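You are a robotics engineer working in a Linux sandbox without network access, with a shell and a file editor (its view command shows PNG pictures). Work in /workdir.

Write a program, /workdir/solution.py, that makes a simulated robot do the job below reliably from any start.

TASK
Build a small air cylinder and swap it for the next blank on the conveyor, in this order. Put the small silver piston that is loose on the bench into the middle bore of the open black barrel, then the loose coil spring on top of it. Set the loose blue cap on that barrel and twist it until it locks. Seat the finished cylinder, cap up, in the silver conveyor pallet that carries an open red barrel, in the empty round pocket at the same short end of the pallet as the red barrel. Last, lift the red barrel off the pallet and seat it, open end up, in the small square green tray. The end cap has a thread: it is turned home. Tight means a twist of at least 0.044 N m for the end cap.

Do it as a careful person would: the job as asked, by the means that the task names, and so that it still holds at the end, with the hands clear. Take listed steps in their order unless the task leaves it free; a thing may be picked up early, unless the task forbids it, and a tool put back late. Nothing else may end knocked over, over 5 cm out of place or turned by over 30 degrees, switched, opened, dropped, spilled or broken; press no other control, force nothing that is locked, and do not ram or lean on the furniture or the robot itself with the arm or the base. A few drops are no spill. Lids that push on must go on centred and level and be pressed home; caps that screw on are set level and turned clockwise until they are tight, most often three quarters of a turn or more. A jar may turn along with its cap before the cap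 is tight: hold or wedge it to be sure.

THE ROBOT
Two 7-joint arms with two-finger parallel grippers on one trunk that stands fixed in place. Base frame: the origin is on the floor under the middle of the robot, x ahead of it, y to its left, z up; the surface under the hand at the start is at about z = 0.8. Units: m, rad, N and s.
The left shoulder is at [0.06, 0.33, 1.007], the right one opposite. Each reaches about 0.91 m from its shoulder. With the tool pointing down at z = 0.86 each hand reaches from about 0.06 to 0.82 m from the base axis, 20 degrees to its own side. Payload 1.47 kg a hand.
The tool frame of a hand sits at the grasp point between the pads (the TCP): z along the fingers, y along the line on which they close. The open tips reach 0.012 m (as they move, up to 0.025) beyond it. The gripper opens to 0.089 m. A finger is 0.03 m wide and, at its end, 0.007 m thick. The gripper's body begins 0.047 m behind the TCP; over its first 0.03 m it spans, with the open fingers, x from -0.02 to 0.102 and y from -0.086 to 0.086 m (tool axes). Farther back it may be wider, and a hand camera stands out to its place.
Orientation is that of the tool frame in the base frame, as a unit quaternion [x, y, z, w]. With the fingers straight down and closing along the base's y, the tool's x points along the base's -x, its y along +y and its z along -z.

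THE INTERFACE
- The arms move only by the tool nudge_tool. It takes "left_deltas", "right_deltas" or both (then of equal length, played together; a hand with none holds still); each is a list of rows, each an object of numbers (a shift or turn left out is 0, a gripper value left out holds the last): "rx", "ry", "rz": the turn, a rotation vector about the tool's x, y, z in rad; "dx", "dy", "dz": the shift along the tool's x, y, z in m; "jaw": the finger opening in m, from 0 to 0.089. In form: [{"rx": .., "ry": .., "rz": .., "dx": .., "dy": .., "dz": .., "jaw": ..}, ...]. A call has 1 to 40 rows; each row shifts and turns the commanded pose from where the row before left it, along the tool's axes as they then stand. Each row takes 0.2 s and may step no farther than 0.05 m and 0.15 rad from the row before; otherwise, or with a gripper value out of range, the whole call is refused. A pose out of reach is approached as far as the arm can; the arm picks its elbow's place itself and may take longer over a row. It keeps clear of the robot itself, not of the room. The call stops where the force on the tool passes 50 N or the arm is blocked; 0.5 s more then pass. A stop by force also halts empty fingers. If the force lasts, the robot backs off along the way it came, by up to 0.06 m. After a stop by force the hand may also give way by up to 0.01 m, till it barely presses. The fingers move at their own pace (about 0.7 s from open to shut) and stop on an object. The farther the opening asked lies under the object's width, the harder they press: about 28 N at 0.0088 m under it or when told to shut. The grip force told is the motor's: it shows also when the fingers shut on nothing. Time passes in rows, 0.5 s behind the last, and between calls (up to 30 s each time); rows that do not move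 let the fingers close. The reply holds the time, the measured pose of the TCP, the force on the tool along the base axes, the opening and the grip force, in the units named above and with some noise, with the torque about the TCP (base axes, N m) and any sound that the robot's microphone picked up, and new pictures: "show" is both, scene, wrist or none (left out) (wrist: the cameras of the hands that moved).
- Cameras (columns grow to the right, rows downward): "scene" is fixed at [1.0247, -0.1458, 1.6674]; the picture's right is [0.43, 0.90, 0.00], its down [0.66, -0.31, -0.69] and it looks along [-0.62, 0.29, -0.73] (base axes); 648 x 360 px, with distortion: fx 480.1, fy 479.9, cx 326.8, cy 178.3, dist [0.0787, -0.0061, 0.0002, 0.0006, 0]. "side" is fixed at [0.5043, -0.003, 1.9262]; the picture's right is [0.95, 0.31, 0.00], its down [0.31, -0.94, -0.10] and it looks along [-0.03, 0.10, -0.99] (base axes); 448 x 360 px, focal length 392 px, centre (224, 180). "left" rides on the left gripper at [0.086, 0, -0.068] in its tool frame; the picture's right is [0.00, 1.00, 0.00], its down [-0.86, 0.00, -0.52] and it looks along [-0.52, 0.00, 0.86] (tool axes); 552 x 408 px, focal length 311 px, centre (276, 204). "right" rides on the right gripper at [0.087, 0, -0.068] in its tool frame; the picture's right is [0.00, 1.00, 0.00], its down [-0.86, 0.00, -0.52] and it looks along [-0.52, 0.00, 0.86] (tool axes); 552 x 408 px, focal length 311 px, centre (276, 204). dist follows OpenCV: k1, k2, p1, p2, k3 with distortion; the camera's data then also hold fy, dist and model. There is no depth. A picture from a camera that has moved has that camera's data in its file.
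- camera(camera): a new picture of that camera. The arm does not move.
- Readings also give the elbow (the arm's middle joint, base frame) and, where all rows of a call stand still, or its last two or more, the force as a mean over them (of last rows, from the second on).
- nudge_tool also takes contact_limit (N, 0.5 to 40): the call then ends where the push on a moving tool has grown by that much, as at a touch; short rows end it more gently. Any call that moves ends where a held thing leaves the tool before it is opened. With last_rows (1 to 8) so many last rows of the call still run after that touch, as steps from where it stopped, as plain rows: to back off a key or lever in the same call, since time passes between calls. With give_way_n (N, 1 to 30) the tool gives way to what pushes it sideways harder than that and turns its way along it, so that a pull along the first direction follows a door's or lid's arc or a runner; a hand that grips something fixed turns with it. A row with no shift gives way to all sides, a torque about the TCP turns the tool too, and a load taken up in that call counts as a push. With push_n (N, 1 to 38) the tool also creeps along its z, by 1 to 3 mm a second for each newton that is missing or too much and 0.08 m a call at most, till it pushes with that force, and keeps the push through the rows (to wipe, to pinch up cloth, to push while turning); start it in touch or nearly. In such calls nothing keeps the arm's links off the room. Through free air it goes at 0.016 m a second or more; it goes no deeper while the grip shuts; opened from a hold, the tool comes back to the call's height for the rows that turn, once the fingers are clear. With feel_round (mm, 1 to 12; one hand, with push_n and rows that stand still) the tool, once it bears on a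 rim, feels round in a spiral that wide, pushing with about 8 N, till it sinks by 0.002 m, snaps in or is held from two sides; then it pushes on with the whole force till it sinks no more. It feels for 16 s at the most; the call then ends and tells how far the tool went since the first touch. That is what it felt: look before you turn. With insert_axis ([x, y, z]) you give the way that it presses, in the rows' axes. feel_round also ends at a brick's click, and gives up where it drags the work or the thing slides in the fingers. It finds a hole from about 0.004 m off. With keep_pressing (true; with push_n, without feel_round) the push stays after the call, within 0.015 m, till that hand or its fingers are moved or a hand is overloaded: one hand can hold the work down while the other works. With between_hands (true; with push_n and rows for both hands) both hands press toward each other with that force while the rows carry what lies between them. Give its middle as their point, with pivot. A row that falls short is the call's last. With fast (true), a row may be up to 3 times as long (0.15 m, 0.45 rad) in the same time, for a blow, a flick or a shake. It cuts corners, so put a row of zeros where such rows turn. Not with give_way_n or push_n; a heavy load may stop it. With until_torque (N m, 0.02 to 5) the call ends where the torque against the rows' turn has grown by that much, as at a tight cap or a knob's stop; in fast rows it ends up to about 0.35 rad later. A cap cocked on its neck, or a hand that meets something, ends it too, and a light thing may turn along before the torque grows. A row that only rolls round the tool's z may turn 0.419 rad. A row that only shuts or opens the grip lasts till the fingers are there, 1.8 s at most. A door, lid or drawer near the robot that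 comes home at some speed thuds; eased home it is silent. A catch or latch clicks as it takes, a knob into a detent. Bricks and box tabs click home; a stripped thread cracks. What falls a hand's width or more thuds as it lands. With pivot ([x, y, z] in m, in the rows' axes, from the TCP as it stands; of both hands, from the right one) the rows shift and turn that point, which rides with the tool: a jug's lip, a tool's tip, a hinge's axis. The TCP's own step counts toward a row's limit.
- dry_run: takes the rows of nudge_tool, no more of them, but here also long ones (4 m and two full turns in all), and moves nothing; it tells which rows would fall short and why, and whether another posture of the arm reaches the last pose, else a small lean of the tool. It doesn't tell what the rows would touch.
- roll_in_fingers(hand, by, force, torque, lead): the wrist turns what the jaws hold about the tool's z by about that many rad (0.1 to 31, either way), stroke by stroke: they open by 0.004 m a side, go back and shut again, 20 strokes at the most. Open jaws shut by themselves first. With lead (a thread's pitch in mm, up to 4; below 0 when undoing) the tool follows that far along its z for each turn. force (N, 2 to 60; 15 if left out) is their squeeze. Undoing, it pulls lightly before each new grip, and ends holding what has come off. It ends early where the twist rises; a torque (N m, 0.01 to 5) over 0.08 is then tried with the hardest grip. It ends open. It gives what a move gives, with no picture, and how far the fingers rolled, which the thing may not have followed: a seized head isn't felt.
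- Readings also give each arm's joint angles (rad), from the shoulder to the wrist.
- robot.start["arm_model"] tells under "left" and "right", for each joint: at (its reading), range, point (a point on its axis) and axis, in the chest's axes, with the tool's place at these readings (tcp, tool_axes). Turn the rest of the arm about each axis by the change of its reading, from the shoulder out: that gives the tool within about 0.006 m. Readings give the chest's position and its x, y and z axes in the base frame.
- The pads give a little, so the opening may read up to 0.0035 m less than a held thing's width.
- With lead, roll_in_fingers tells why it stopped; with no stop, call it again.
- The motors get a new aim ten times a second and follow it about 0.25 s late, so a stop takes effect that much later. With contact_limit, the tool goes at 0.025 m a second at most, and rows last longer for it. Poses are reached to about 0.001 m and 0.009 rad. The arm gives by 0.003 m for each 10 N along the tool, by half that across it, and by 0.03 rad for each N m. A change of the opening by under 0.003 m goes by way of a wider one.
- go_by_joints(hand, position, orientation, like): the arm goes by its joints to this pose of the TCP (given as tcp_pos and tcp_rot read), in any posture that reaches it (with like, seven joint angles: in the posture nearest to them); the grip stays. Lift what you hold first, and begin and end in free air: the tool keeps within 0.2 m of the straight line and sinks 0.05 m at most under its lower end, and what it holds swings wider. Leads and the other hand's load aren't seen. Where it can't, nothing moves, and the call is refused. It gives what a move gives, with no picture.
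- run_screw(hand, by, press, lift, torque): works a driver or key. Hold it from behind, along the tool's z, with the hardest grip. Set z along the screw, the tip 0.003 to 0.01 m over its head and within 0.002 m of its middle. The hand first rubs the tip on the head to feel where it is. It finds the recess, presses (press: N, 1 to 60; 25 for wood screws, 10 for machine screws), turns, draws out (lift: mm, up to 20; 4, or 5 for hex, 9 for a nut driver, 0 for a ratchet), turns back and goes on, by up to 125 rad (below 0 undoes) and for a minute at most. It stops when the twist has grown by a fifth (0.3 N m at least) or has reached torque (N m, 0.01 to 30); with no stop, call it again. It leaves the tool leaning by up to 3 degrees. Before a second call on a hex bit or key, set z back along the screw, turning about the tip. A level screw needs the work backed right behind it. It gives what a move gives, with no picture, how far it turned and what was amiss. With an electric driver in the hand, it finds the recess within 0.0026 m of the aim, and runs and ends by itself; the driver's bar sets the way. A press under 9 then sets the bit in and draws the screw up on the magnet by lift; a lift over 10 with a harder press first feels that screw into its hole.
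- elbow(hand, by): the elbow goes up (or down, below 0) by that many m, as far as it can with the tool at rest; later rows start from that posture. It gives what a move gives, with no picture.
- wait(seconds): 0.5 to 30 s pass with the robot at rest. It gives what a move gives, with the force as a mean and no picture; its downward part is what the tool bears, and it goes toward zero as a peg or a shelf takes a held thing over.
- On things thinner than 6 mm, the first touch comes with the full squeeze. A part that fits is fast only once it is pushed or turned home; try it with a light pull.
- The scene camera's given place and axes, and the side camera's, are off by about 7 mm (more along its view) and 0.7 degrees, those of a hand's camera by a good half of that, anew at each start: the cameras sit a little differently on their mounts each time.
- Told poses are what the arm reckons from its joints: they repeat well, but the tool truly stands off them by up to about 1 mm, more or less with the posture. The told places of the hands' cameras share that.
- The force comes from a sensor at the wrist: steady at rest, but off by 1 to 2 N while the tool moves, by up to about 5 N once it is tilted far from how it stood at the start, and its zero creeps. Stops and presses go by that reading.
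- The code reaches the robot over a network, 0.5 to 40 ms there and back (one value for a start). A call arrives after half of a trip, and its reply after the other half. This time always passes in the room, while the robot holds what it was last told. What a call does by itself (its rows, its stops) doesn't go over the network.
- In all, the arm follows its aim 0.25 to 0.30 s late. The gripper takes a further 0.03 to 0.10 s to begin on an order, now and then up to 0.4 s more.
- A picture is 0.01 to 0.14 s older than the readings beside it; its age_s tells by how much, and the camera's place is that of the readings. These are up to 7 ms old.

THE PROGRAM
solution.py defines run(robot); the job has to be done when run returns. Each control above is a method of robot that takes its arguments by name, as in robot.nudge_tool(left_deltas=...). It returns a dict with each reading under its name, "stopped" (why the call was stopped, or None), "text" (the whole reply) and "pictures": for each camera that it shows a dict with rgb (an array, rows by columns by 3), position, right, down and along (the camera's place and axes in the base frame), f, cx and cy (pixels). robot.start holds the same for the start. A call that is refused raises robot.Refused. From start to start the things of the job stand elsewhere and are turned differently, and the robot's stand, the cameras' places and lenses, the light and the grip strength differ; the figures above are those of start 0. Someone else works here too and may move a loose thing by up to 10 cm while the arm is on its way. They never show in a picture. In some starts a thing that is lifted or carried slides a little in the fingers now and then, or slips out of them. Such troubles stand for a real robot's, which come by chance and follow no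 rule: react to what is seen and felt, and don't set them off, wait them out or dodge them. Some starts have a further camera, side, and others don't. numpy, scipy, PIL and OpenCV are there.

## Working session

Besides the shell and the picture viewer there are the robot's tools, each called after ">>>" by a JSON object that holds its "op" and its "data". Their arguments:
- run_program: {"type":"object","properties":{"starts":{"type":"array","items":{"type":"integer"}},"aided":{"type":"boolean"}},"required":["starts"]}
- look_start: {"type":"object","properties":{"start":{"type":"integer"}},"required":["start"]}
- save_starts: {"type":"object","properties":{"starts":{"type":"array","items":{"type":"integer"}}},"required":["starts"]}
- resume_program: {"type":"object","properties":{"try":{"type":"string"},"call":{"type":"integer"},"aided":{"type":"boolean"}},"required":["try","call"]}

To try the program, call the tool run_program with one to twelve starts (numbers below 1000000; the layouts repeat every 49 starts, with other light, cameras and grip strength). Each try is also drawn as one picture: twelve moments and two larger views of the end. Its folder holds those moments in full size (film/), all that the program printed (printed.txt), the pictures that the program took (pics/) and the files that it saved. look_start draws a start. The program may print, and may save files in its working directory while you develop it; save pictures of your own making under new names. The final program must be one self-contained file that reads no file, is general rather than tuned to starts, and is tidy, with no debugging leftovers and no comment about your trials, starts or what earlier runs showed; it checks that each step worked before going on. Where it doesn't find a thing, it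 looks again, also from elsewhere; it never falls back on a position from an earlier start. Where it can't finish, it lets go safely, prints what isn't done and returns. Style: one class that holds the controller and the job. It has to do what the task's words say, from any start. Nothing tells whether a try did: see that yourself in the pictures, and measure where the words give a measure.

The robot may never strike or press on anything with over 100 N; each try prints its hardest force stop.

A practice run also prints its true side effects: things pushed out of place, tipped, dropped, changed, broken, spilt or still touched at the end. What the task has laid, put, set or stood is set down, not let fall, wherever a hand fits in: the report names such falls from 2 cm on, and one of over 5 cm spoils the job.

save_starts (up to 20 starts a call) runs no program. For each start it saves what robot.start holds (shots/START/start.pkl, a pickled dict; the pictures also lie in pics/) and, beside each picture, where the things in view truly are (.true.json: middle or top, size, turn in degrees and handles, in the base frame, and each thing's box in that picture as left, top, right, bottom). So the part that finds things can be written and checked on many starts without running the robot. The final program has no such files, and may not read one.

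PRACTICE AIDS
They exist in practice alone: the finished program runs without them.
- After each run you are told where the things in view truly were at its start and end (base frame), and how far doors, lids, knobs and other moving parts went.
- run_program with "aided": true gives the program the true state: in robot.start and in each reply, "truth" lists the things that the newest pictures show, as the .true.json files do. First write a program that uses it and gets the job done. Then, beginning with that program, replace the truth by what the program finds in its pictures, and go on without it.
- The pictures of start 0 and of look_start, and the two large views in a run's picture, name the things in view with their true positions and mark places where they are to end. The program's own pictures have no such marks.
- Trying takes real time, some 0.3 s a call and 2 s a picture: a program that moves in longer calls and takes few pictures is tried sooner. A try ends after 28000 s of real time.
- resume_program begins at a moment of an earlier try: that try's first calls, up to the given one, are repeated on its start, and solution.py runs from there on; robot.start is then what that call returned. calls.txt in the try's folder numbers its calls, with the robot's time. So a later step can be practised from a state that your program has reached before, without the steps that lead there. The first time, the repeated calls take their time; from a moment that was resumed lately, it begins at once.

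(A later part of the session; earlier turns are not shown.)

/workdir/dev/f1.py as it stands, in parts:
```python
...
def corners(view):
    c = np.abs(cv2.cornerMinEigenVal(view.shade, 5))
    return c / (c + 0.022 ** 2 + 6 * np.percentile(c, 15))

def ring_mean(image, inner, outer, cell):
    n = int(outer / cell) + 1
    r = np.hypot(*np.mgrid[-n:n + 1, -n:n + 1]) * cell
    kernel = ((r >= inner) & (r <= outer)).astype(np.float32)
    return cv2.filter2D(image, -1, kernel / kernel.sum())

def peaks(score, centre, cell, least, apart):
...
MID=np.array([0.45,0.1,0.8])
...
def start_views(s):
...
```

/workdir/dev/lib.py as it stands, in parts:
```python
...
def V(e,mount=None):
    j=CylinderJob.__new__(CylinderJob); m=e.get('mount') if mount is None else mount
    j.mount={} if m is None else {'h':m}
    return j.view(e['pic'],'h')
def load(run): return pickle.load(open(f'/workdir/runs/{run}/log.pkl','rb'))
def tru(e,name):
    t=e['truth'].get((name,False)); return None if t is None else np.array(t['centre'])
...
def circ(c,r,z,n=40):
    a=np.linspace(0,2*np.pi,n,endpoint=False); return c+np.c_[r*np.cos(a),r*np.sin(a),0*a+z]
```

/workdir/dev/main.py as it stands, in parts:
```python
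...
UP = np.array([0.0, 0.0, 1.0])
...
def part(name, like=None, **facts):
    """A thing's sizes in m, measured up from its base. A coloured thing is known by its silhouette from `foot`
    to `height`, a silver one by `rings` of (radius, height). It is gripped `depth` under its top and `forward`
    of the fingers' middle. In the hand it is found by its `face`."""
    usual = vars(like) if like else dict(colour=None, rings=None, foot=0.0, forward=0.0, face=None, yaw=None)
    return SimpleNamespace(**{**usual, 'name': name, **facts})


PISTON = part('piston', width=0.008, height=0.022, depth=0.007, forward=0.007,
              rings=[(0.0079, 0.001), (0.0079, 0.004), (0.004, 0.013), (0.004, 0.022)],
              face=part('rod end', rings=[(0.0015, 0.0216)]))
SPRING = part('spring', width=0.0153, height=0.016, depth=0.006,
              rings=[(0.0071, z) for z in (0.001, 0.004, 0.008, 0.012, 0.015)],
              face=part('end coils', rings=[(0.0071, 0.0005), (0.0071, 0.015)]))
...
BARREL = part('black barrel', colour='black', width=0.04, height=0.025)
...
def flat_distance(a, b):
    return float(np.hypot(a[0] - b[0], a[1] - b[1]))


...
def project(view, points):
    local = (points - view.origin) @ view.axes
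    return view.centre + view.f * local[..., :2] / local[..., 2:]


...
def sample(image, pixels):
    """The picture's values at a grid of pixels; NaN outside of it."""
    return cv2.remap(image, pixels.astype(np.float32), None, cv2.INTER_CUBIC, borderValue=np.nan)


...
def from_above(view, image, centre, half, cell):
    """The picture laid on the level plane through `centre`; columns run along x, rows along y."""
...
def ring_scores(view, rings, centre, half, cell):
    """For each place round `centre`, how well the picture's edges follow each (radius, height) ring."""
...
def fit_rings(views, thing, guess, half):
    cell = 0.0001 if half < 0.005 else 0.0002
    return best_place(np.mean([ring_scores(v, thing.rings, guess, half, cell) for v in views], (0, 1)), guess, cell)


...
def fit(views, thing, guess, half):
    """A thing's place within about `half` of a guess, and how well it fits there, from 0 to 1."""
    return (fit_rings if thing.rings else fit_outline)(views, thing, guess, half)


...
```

```bash
cd /workdir; cat >> dev/f1.py <<'E'
def silver_spots(view):
    cell=0.001; centre=MID*1
    busy = from_above(view, corners(view), centre+0.008*UP, 0.55, cell)
    inner=ring_mean(np.nan_to_num(busy), 0, 0.008, cell); outer=ring_mean(np.nan_to_num(busy,nan=0.3), 0.018, 0.03, cell)
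    out=[]
    for sc,p in peaks(inner*(1-outer)**2, centre, cell, 0.3, 0.02):
        a,sa=fit_rings([view],PISTON,p,0.006); b,sb=fit_rings([view],SPRING,p,0.006)
        out.append((sc,sa,sb,p))
    return out
E
cat > dev/t.py <<'E'
exec(open('/workdir/dev/f1.py').read())
for s in range(49):
    vs,T=start_views(s); line=[]
    for c in ('right','left'):
        for sc,sa,sb,p in silver_spots(vs[c]):
            k='P' if flat_distance(p,T['small piston'])<0.022 else 'S' if flat_distance(p,T['coil spring'])<0.022 else f"({p[0]:.2f},{p[1]:.2f})"
            line.append(f"{k} {sc*100:.0f}/{sa*100:.0f}/{sb*100:.0f}")
        line=line[:5]+['##'] if c=='right' else line[:9]
    print(s,' | '.join(line))
E
time python3 dev/t.py
```

```text
0 P 86/23/27 | S 82/37/50 | (0.62,-0.09) 70/4/1 | (0.52,-0.26) 67/6/6 | (0.52,0.09) 66/7/11 | ## | P 80/23/23 | (0.68,0.09) 74/15/19 | S 73/28/26
1 P 87/32/33 | (0.52,-0.30) 65/13/10 | (0.25,-0.16) 65/19/22 | S 63/25/30 | (0.68,0.05) 59/7/10 | ## | P 82/26/28 | (0.71,0.04) 69/21/15 | (0.24,-0.11) 69/25/33
2 P 83/29/23 | S 80/25/29 | (0.52,0.09) 55/7/3 | (0.63,-0.45) 52/14/13 | (0.56,0.08) 49/13/9 | ## | S 85/21/24 | P 85/30/40 | (0.71,0.10) 65/13/11
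3 P 75/22/23 | S 75/33/42 | (0.57,-0.26) 67/9/7 | (0.58,0.09) 60/7/12 | (0.63,0.09) 58/6/12 | ## | S 88/30/36 | P 83/31/26 | (0.29,-0.04) 73/16/27
4 S 78/28/40 | P 68/61/60 | (0.52,-0.25) 63/7/2 | (0.25,0.11) 54/12/15 | (0.62,0.10) 54/10/13 | ## | (0.57,0.09) 66/14/18 | (0.53,0.09) 62/14/18 | (0.72,0.09) 62/24/14
5 P 84/34/45 | S 80/30/26 | (0.56,0.05) 62/9/11 | (0.61,0.05) 61/9/11 | (0.51,0.05) 59/6/10 | ## | P 83/28/25 | S 80/19/23 | (0.24,-0.10) 71/18/22
6 (0.58,0.23) 78/5/1 | P 74/35/44 | (0.39,0.04) 71/10/7 | S 63/31/40 | (0.42,0.45) 57/17/19 | ## | S 79/12/16 | (0.44,0.65) 66/18/25 | (0.74,-0.03) 60/9/3
7 P 86/45/31 | (0.58,-0.30) 78/2/2 | S 73/35/35 | (0.58,-0.03) 71/18/16 | (0.31,-0.30) 69/18/14 | ## | P 86/36/37 | (0.57,0.04) 73/12/19 | S 69/19/27
8 P 86/27/29 | S 85/40/38 | (0.52,-0.25) 68/10/6 | (0.25,0.09) 63/17/28 | (0.39,0.29) 62/19/27 | ## | P 82/21/29 | S 77/27/34 | (1.00,0.29) 68/19/15
9 (0.52,0.08) 68/6/7 | (0.57,0.08) 63/9/12 | S 63/21/33 | (0.62,0.09) 62/7/9 | P 59/25/28 | ## | (0.72,0.10) 64/20/12 | (0.62,0.10) 63/13/18 | (0.57,-0.09) 60/8/3
10 (0.53,0.14) 59/8/8 | S 57/26/32 | P 55/31/30 | (0.57,0.14) 50/13/13 | (0.51,0.08) 49/10/8 | ## | (1.00,0.45) 70/1/3 | (0.61,0.15) 68/13/13 | (0.71,0.15) 65/20/15
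11 P 80/38/36 | S 80/25/23 | (0.51,-0.13) 62/14/13 | (0.51,-0.31) 60/12/14 | (0.51,0.04) 59/6/7 | ## | P 87/29/44 | (0.72,0.05) 81/22/11 | (0.52,0.05) 79/16/21
12 P 76/35/27 | (0.26,0.10) 70/13/20 | (0.26,-0.26) 67/15/17 | (0.24,-0.11) 61/19/18 | S 56/22/21 | ## | P 83/28/34 | (0.52,-0.26) 73/10/4 | (0.35,0.29) 70/15/15
13 P 85/18/20 | S 83/31/41 | (0.30,-0.12) 75/19/29 | (0.29,-0.08) 65/20/24 | (0.58,0.10) 62/8/10 | ## | P 86/46/39 | S 82/42/38 | (0.56,0.10) 75/15/21
14 P 77/21/35 | S 74/32/39 | (0.57,-0.07) 61/1/0 | (0.26,0.09) 58/9/17 | (0.52,-0.26) 57/4/0 | ## | P 74/22/26 | S 73/31/22 | (0.62,0.09) 71/14/13
15 S 85/29/27 | P 84/24/32 | (0.55,-0.45) 63/12/16 | (0.51,-0.25) 62/12/6 | (0.52,0.01) 58/11/10 | ## | S 62/28/28 | (0.67,0.09) 62/15/17 | (0.53,0.01) 61/5/3
16 P 86/31/24 | (0.39,0.03) 80/11/6 | S 77/19/29 | (0.91,-0.29) 58/2/3 | (0.67,-0.24) 56/12/11 | ## | P 85/18/17 | S 81/19/20 | (0.58,0.23) 68/15/5
17 S 76/22/26 | (0.51,-0.15) 65/5/10 | (0.25,-0.26) 65/19/19 | P 64/55/55 | (0.38,0.28) 64/20/29 | ## | (0.71,0.10) 56/15/11 | (0.52,0.10) 54/13/19 | (0.40,0.38) 54/21/19
18 (0.29,-0.18) 71/20/18 | (0.31,0.03) 67/13/22 | (0.67,-0.10) 62/6/1 | (0.58,-0.45) 61/9/19 | (0.23,-0.14) 60/22/14 | ## | (0.40,0.21) 64/14/12 | (0.39,0.12) 62/25/25 | (0.45,0.31) 61/16/21
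19 P 80/28/31 | S 73/33/35 | (0.65,-0.45) 59/8/6 | (0.53,-0.45) 58/16/13 | (0.53,-0.31) 57/5/14 | ## | P 83/30/32 | (0.52,-0.29) 72/8/2 | S 71/18/17
20 P 86/40/41 | S 86/24/26 | (0.53,-0.31) 68/6/7 | (0.26,0.05) 65/12/20 | (0.53,-0.45) 64/15/13 | ## | (0.52,0.04) 65/16/17 | (0.62,0.04) 64/15/16 | (0.52,-0.31) 63/8/2
21 S 86/35/43 | P 84/26/28 | (0.38,0.03) 72/14/10 | (0.71,-0.18) 54/5/6 | (0.54,0.26) 53/10/2 | ## | S 77/32/40 | P 69/25/30 | (0.37,0.50) 59/17/13
22 P 81/27/36 | S 74/23/26 | (0.66,0.09) 52/11/13 | (0.53,-0.12) 51/8/9 | (0.52,0.09) 49/7/10 | ## | P 86/30/35 | S 84/23/16 | (0.71,0.10) 78/16/13
23 S 81/29/31 | (0.56,0.09) 61/11/12 | P 60/31/37 | (0.51,0.09) 60/6/5 | (0.51,-0.25) 58/8/5 | ## | S 77/20/23 | (0.73,0.09) 61/16/16 | (0.68,0.09) 57/16/15
24 P 85/34/41 | S 77/30/37 | (0.52,-0.26) 69/11/9 | (0.57,0.09) 67/9/6 | (0.62,0.09) 63/12/8 | ## | S 82/23/25 | (0.61,-0.01) 75/5/4 | (0.52,0.10) 66/13/21
25 P 76/21/20 | (0.39,0.04) 69/14/10 | S 64/36/46 | (0.64,-0.16) 56/10/5 | (0.50,-0.15) 54/20/14 | ## | S 80/19/22 | P 76/15/16 | (0.39,0.03) 68/17/8
26 P 85/30/40 | S 83/18/18 | (0.52,-0.21) 59/11/9 | (0.52,0.14) 57/5/6 | (0.67,0.14) 56/8/9 | ## | P 82/43/49 | (0.52,0.15) 75/17/23 | (0.71,0.15) 75/18/12
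27 P 80/51/55 | S 75/36/45 | (0.52,-0.26) 71/12/10 | (0.25,-0.26) 66/18/18 | (0.52,0.09) 64/10/8 | ## | P 83/25/25 | S 76/26/30 | (0.61,0.09) 74/14/14
28 P 83/23/27 | S 71/19/28 | (0.24,-0.17) 63/20/24 | (0.52,0.04) 59/6/6 | (0.25,-0.31) 57/16/14 | ## | P 88/29/29 | (0.36,0.14) 64/29/33 | (0.72,0.38) 63/13/20
29 P 81/41/39 | (0.25,0.10) 62/13/23 | S 62/36/48 | (0.52,-0.18) 61/-1/-1 | (0.52,-0.25) 58/9/11 | ## | S 67/29/30 | P 65/21/15 | (0.24,-0.07) 58/14/14
30 P 83/16/22 | S 81/25/34 | (0.25,0.08) 71/10/17 | (0.24,-0.12) 66/14/22 | (0.24,-0.26) 66/16/13 | ## | S 79/33/30 | (0.57,0.10) 76/18/22 | (0.52,0.10) 74/17/21
31 P 79/30/41 | S 75/22/29 | (0.29,-0.07) 63/16/24 | (0.57,-0.21) 58/14/21 | (0.31,0.14) 58/15/26 | ## | P 86/20/23 | S 79/18/21 | (0.57,0.15) 71/13/21
32 P 81/32/37 | S 74/24/28 | (0.54,-0.31) 67/14/16 | (0.52,-0.26) 63/5/3 | (0.48,-0.26) 53/4/1 | ## | P 80/23/31 | S 74/27/28 | (0.58,-0.02) 69/4/2
33 P 79/29/40 | S 66/19/24 | (0.52,-0.26) 59/15/10 | (0.52,0.08) 56/7/7 | (0.67,0.08) 55/11/8 | ## | S 82/21/14 | (1.00,0.39) 79/4/9 | (0.72,0.10) 75/21/17
34 P 86/25/32 | S 83/31/35 | (0.25,0.09) 65/14/23 | (0.25,-0.26) 64/18/16 | (0.51,-0.26) 63/15/10 | ## | S 85/30/33 | P 74/20/19 | (0.51,-0.01) 66/5/8
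35 P 89/22/34 | S 82/12/18 | (0.62,-0.22) 68/12/9 | (0.76,-0.22) 57/13/11 | (0.50,0.36) 57/9/3 | ## | P 84/16/17 | S 67/13/16 | (0.42,0.39) 61/7/9
36 S 84/21/29 | (0.53,-0.30) 67/11/14 | (0.26,0.05) 66/13/20 | P 65/42/48 | (0.40,0.22) 59/17/24 | ## | (0.58,-0.15) 62/22/21 | (0.52,0.04) 60/18/23 | (0.72,0.05) 58/16/12
37 P 82/39/42 | (0.30,-0.20) 77/15/24 | S 69/26/32 | (0.22,-0.07) 67/34/30 | (0.30,0.14) 66/14/23 | ## | S 76/25/33 | (0.72,0.15) 75/17/13 | (0.77,0.15) 73/21/13
38 S 76/32/41 | P 73/22/29 | (0.53,-0.45) 72/13/10 | (0.53,-0.31) 70/6/8 | (0.62,0.04) 68/9/8 | ## | (0.67,0.04) 64/14/18 | (0.62,0.04) 64/17/20 | (0.84,0.40) 59/9/6
39 P 84/34/38 | (0.30,0.09) 66/13/22 | (0.21,-0.09) 66/39/31 | (0.30,-0.26) 66/8/14 | (0.28,-0.12) 60/19/19 | ## | P 70/20/20 | (0.76,0.10) 67/21/15 | (0.72,0.10) 62/18/17
40 P 87/42/26 | (0.52,-0.26) 79/16/13 | (0.49,0.04) 72/8/16 | (0.26,0.09) 67/14/26 | (0.26,-0.26) 67/18/20 | ## | P 80/29/27 | (1.00,0.26) 70/25/19 | (0.51,-0.25) 61/9/8
41 P 83/30/36 | S 73/25/20 | (0.51,-0.16) 67/11/13 | (0.86,0.14) 64/10/4 | (0.57,0.14) 62/6/11 | ## | (0.52,0.14) 82/8/10 | (0.24,-0.03) 79/27/27 | P 78/12/16
42 S 76/20/23 | (0.52,-0.21) 61/16/15 | P 59/34/39 | (0.67,0.13) 58/9/10 | (0.49,0.07) 51/16/18 | ## | S 83/23/27 | (1.00,0.34) 72/21/16 | (0.61,0.14) 70/12/13
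43 P 85/43/51 | S 83/27/39 | (0.52,-0.26) 70/13/13 | (0.67,0.09) 64/10/9 | (0.72,0.09) 64/14/9 | ## | P 68/24/19 | (0.63,0.05) 59/1/1 | (0.58,0.42) 57/24/34
44 P 84/29/25 | S 82/30/33 | (0.29,-0.16) 65/14/11 | (0.29,-0.10) 63/30/25 | (0.53,-0.02) 59/14/15 | ## | P 88/27/31 | S 83/23/23 | (0.72,0.05) 71/14/14
45 P 81/33/43 | S 69/20/24 | (0.35,0.40) 57/8/10 | (0.56,-0.22) 52/12/11 | (0.38,0.44) 51/10/12 | ## | P 76/13/10 | (0.43,0.50) 63/9/6 | S 60/10/10
46 S 78/30/41 | (0.51,-0.04) 68/4/5 | (0.24,-0.26) 68/17/13 | P 67/32/31 | (0.24,0.09) 65/15/24 | ## | S 75/27/31 | (0.52,-0.25) 74/9/9 | (0.52,-0.04) 72/11/10
47 S 87/47/55 | P 86/26/37 | (0.52,-0.25) 61/8/13 | (0.53,0.00) 59/5/14 | (0.66,-0.36) 58/5/4 | ## | S 87/18/16 | (0.52,-0.26) 72/10/6 | (0.67,0.09) 69/17/19
48 S 73/28/33 | (0.52,-0.21) 58/8/7 | (0.53,0.06) 51/18/13 | (0.68,0.15) 50/8/8 | (0.73,0.15) 48/11/8 | ## | (1.00,0.30) 80/24/18 | S 76/26/23 | (0.61,0.15) 66/13/18
real	0m48.094s
user	0m47.687s
sys	0m0.676s
```

```bash
cd /workdir; cat > dev/t.py <<'E'
exec(open('/workdir/dev/lib.py').read())
TR={'piston': 'small piston', 'spring': 'coil spring'}
for run in ('014_start1','015_start1','015_start25','016_start1','016_start25','017_start2','017_start16'):
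    L=load(run)
    for tag in TR:
        E=[e for e in L if e['tag']==tag][:3]
        if len(E)<3: continue
        g=np.r_[tru(E[0],TR[tag])[:2],0.8]; vs=[V(e) for e in E]
        out=[]
        for th in (PISTON,SPRING):
            p,s=fit(vs,th,g,0.006); per=np.array([ring_scores(v,th.rings,p,0.0002,0.0002)[:,1,1] for v in vs]).mean(0)
            out.append(f"{th.name} {s:.2f} {per} steep {fit(vs[:1],th,g,0.006)[1]:.2f}")
        p,s=fit(vs,part('x',rings=[(0.004,0.022),(0.0015,0.0225)]),g,0.006)
        print(run,tag,' | '.join(out),'| rod %.2f'%s)
    for i,e in enumerate(L):
        if e['tag'] in('check','black barrel') and tru(e,'narrow-bore barrel') is not None and tru(e,'narrow-bore barrel')[2]<0.85:
            v=V(e); P,s=fit([v],BARREL,np.r_[tru(e,'narrow-bore barrel')[:2],0.8],0.004)
            if np.linalg.norm((v.origin-P)[:2])>0.06: continue
            inn=[tru(e,n) is not None and flat_distance(tru(e,n),P)<0.003 and tru(e,n)[2]<0.82 for n in TR.values()]
            g=v.rgb.mean(2)
            def ring(r,z): return sample(g,project(v,circ(P,r,z))[None])[0]
            print('     ',i,e['tag'],inn,'rod %.2f'%fit([v],part('x',rings=[(0.004,0.0245),(0.0015,0.025)]),P,0.001)[1],'coil %.2f'%fit([v],part('x',rings=[(0.0071,0.023)]),P,0.0015)[1],
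                  'bright: rod %.0f coil %.0f sleeve %.0f rim %.0f bench %.0f'%(np.median(ring(0.0025,0.0245)),np.median(np.max([ring(r,0.023) for r in (0.0063,0.0071,0.0079)],0)),np.median(ring(0.0105,0.023)),np.median(ring(0.019,0.025)),np.median(ring(0.03,0))))
E
python3 dev/t.py
```

```text
Traceback (most recent call last):
  File "/workdir/dev/t.py", line 4, in <module>
    L=load(run)
  File "<string>", line 8, in load
FileNotFoundError: [Errno 2] No such file or directory: '/workdir/runs/014_start1/log.pkl'
```

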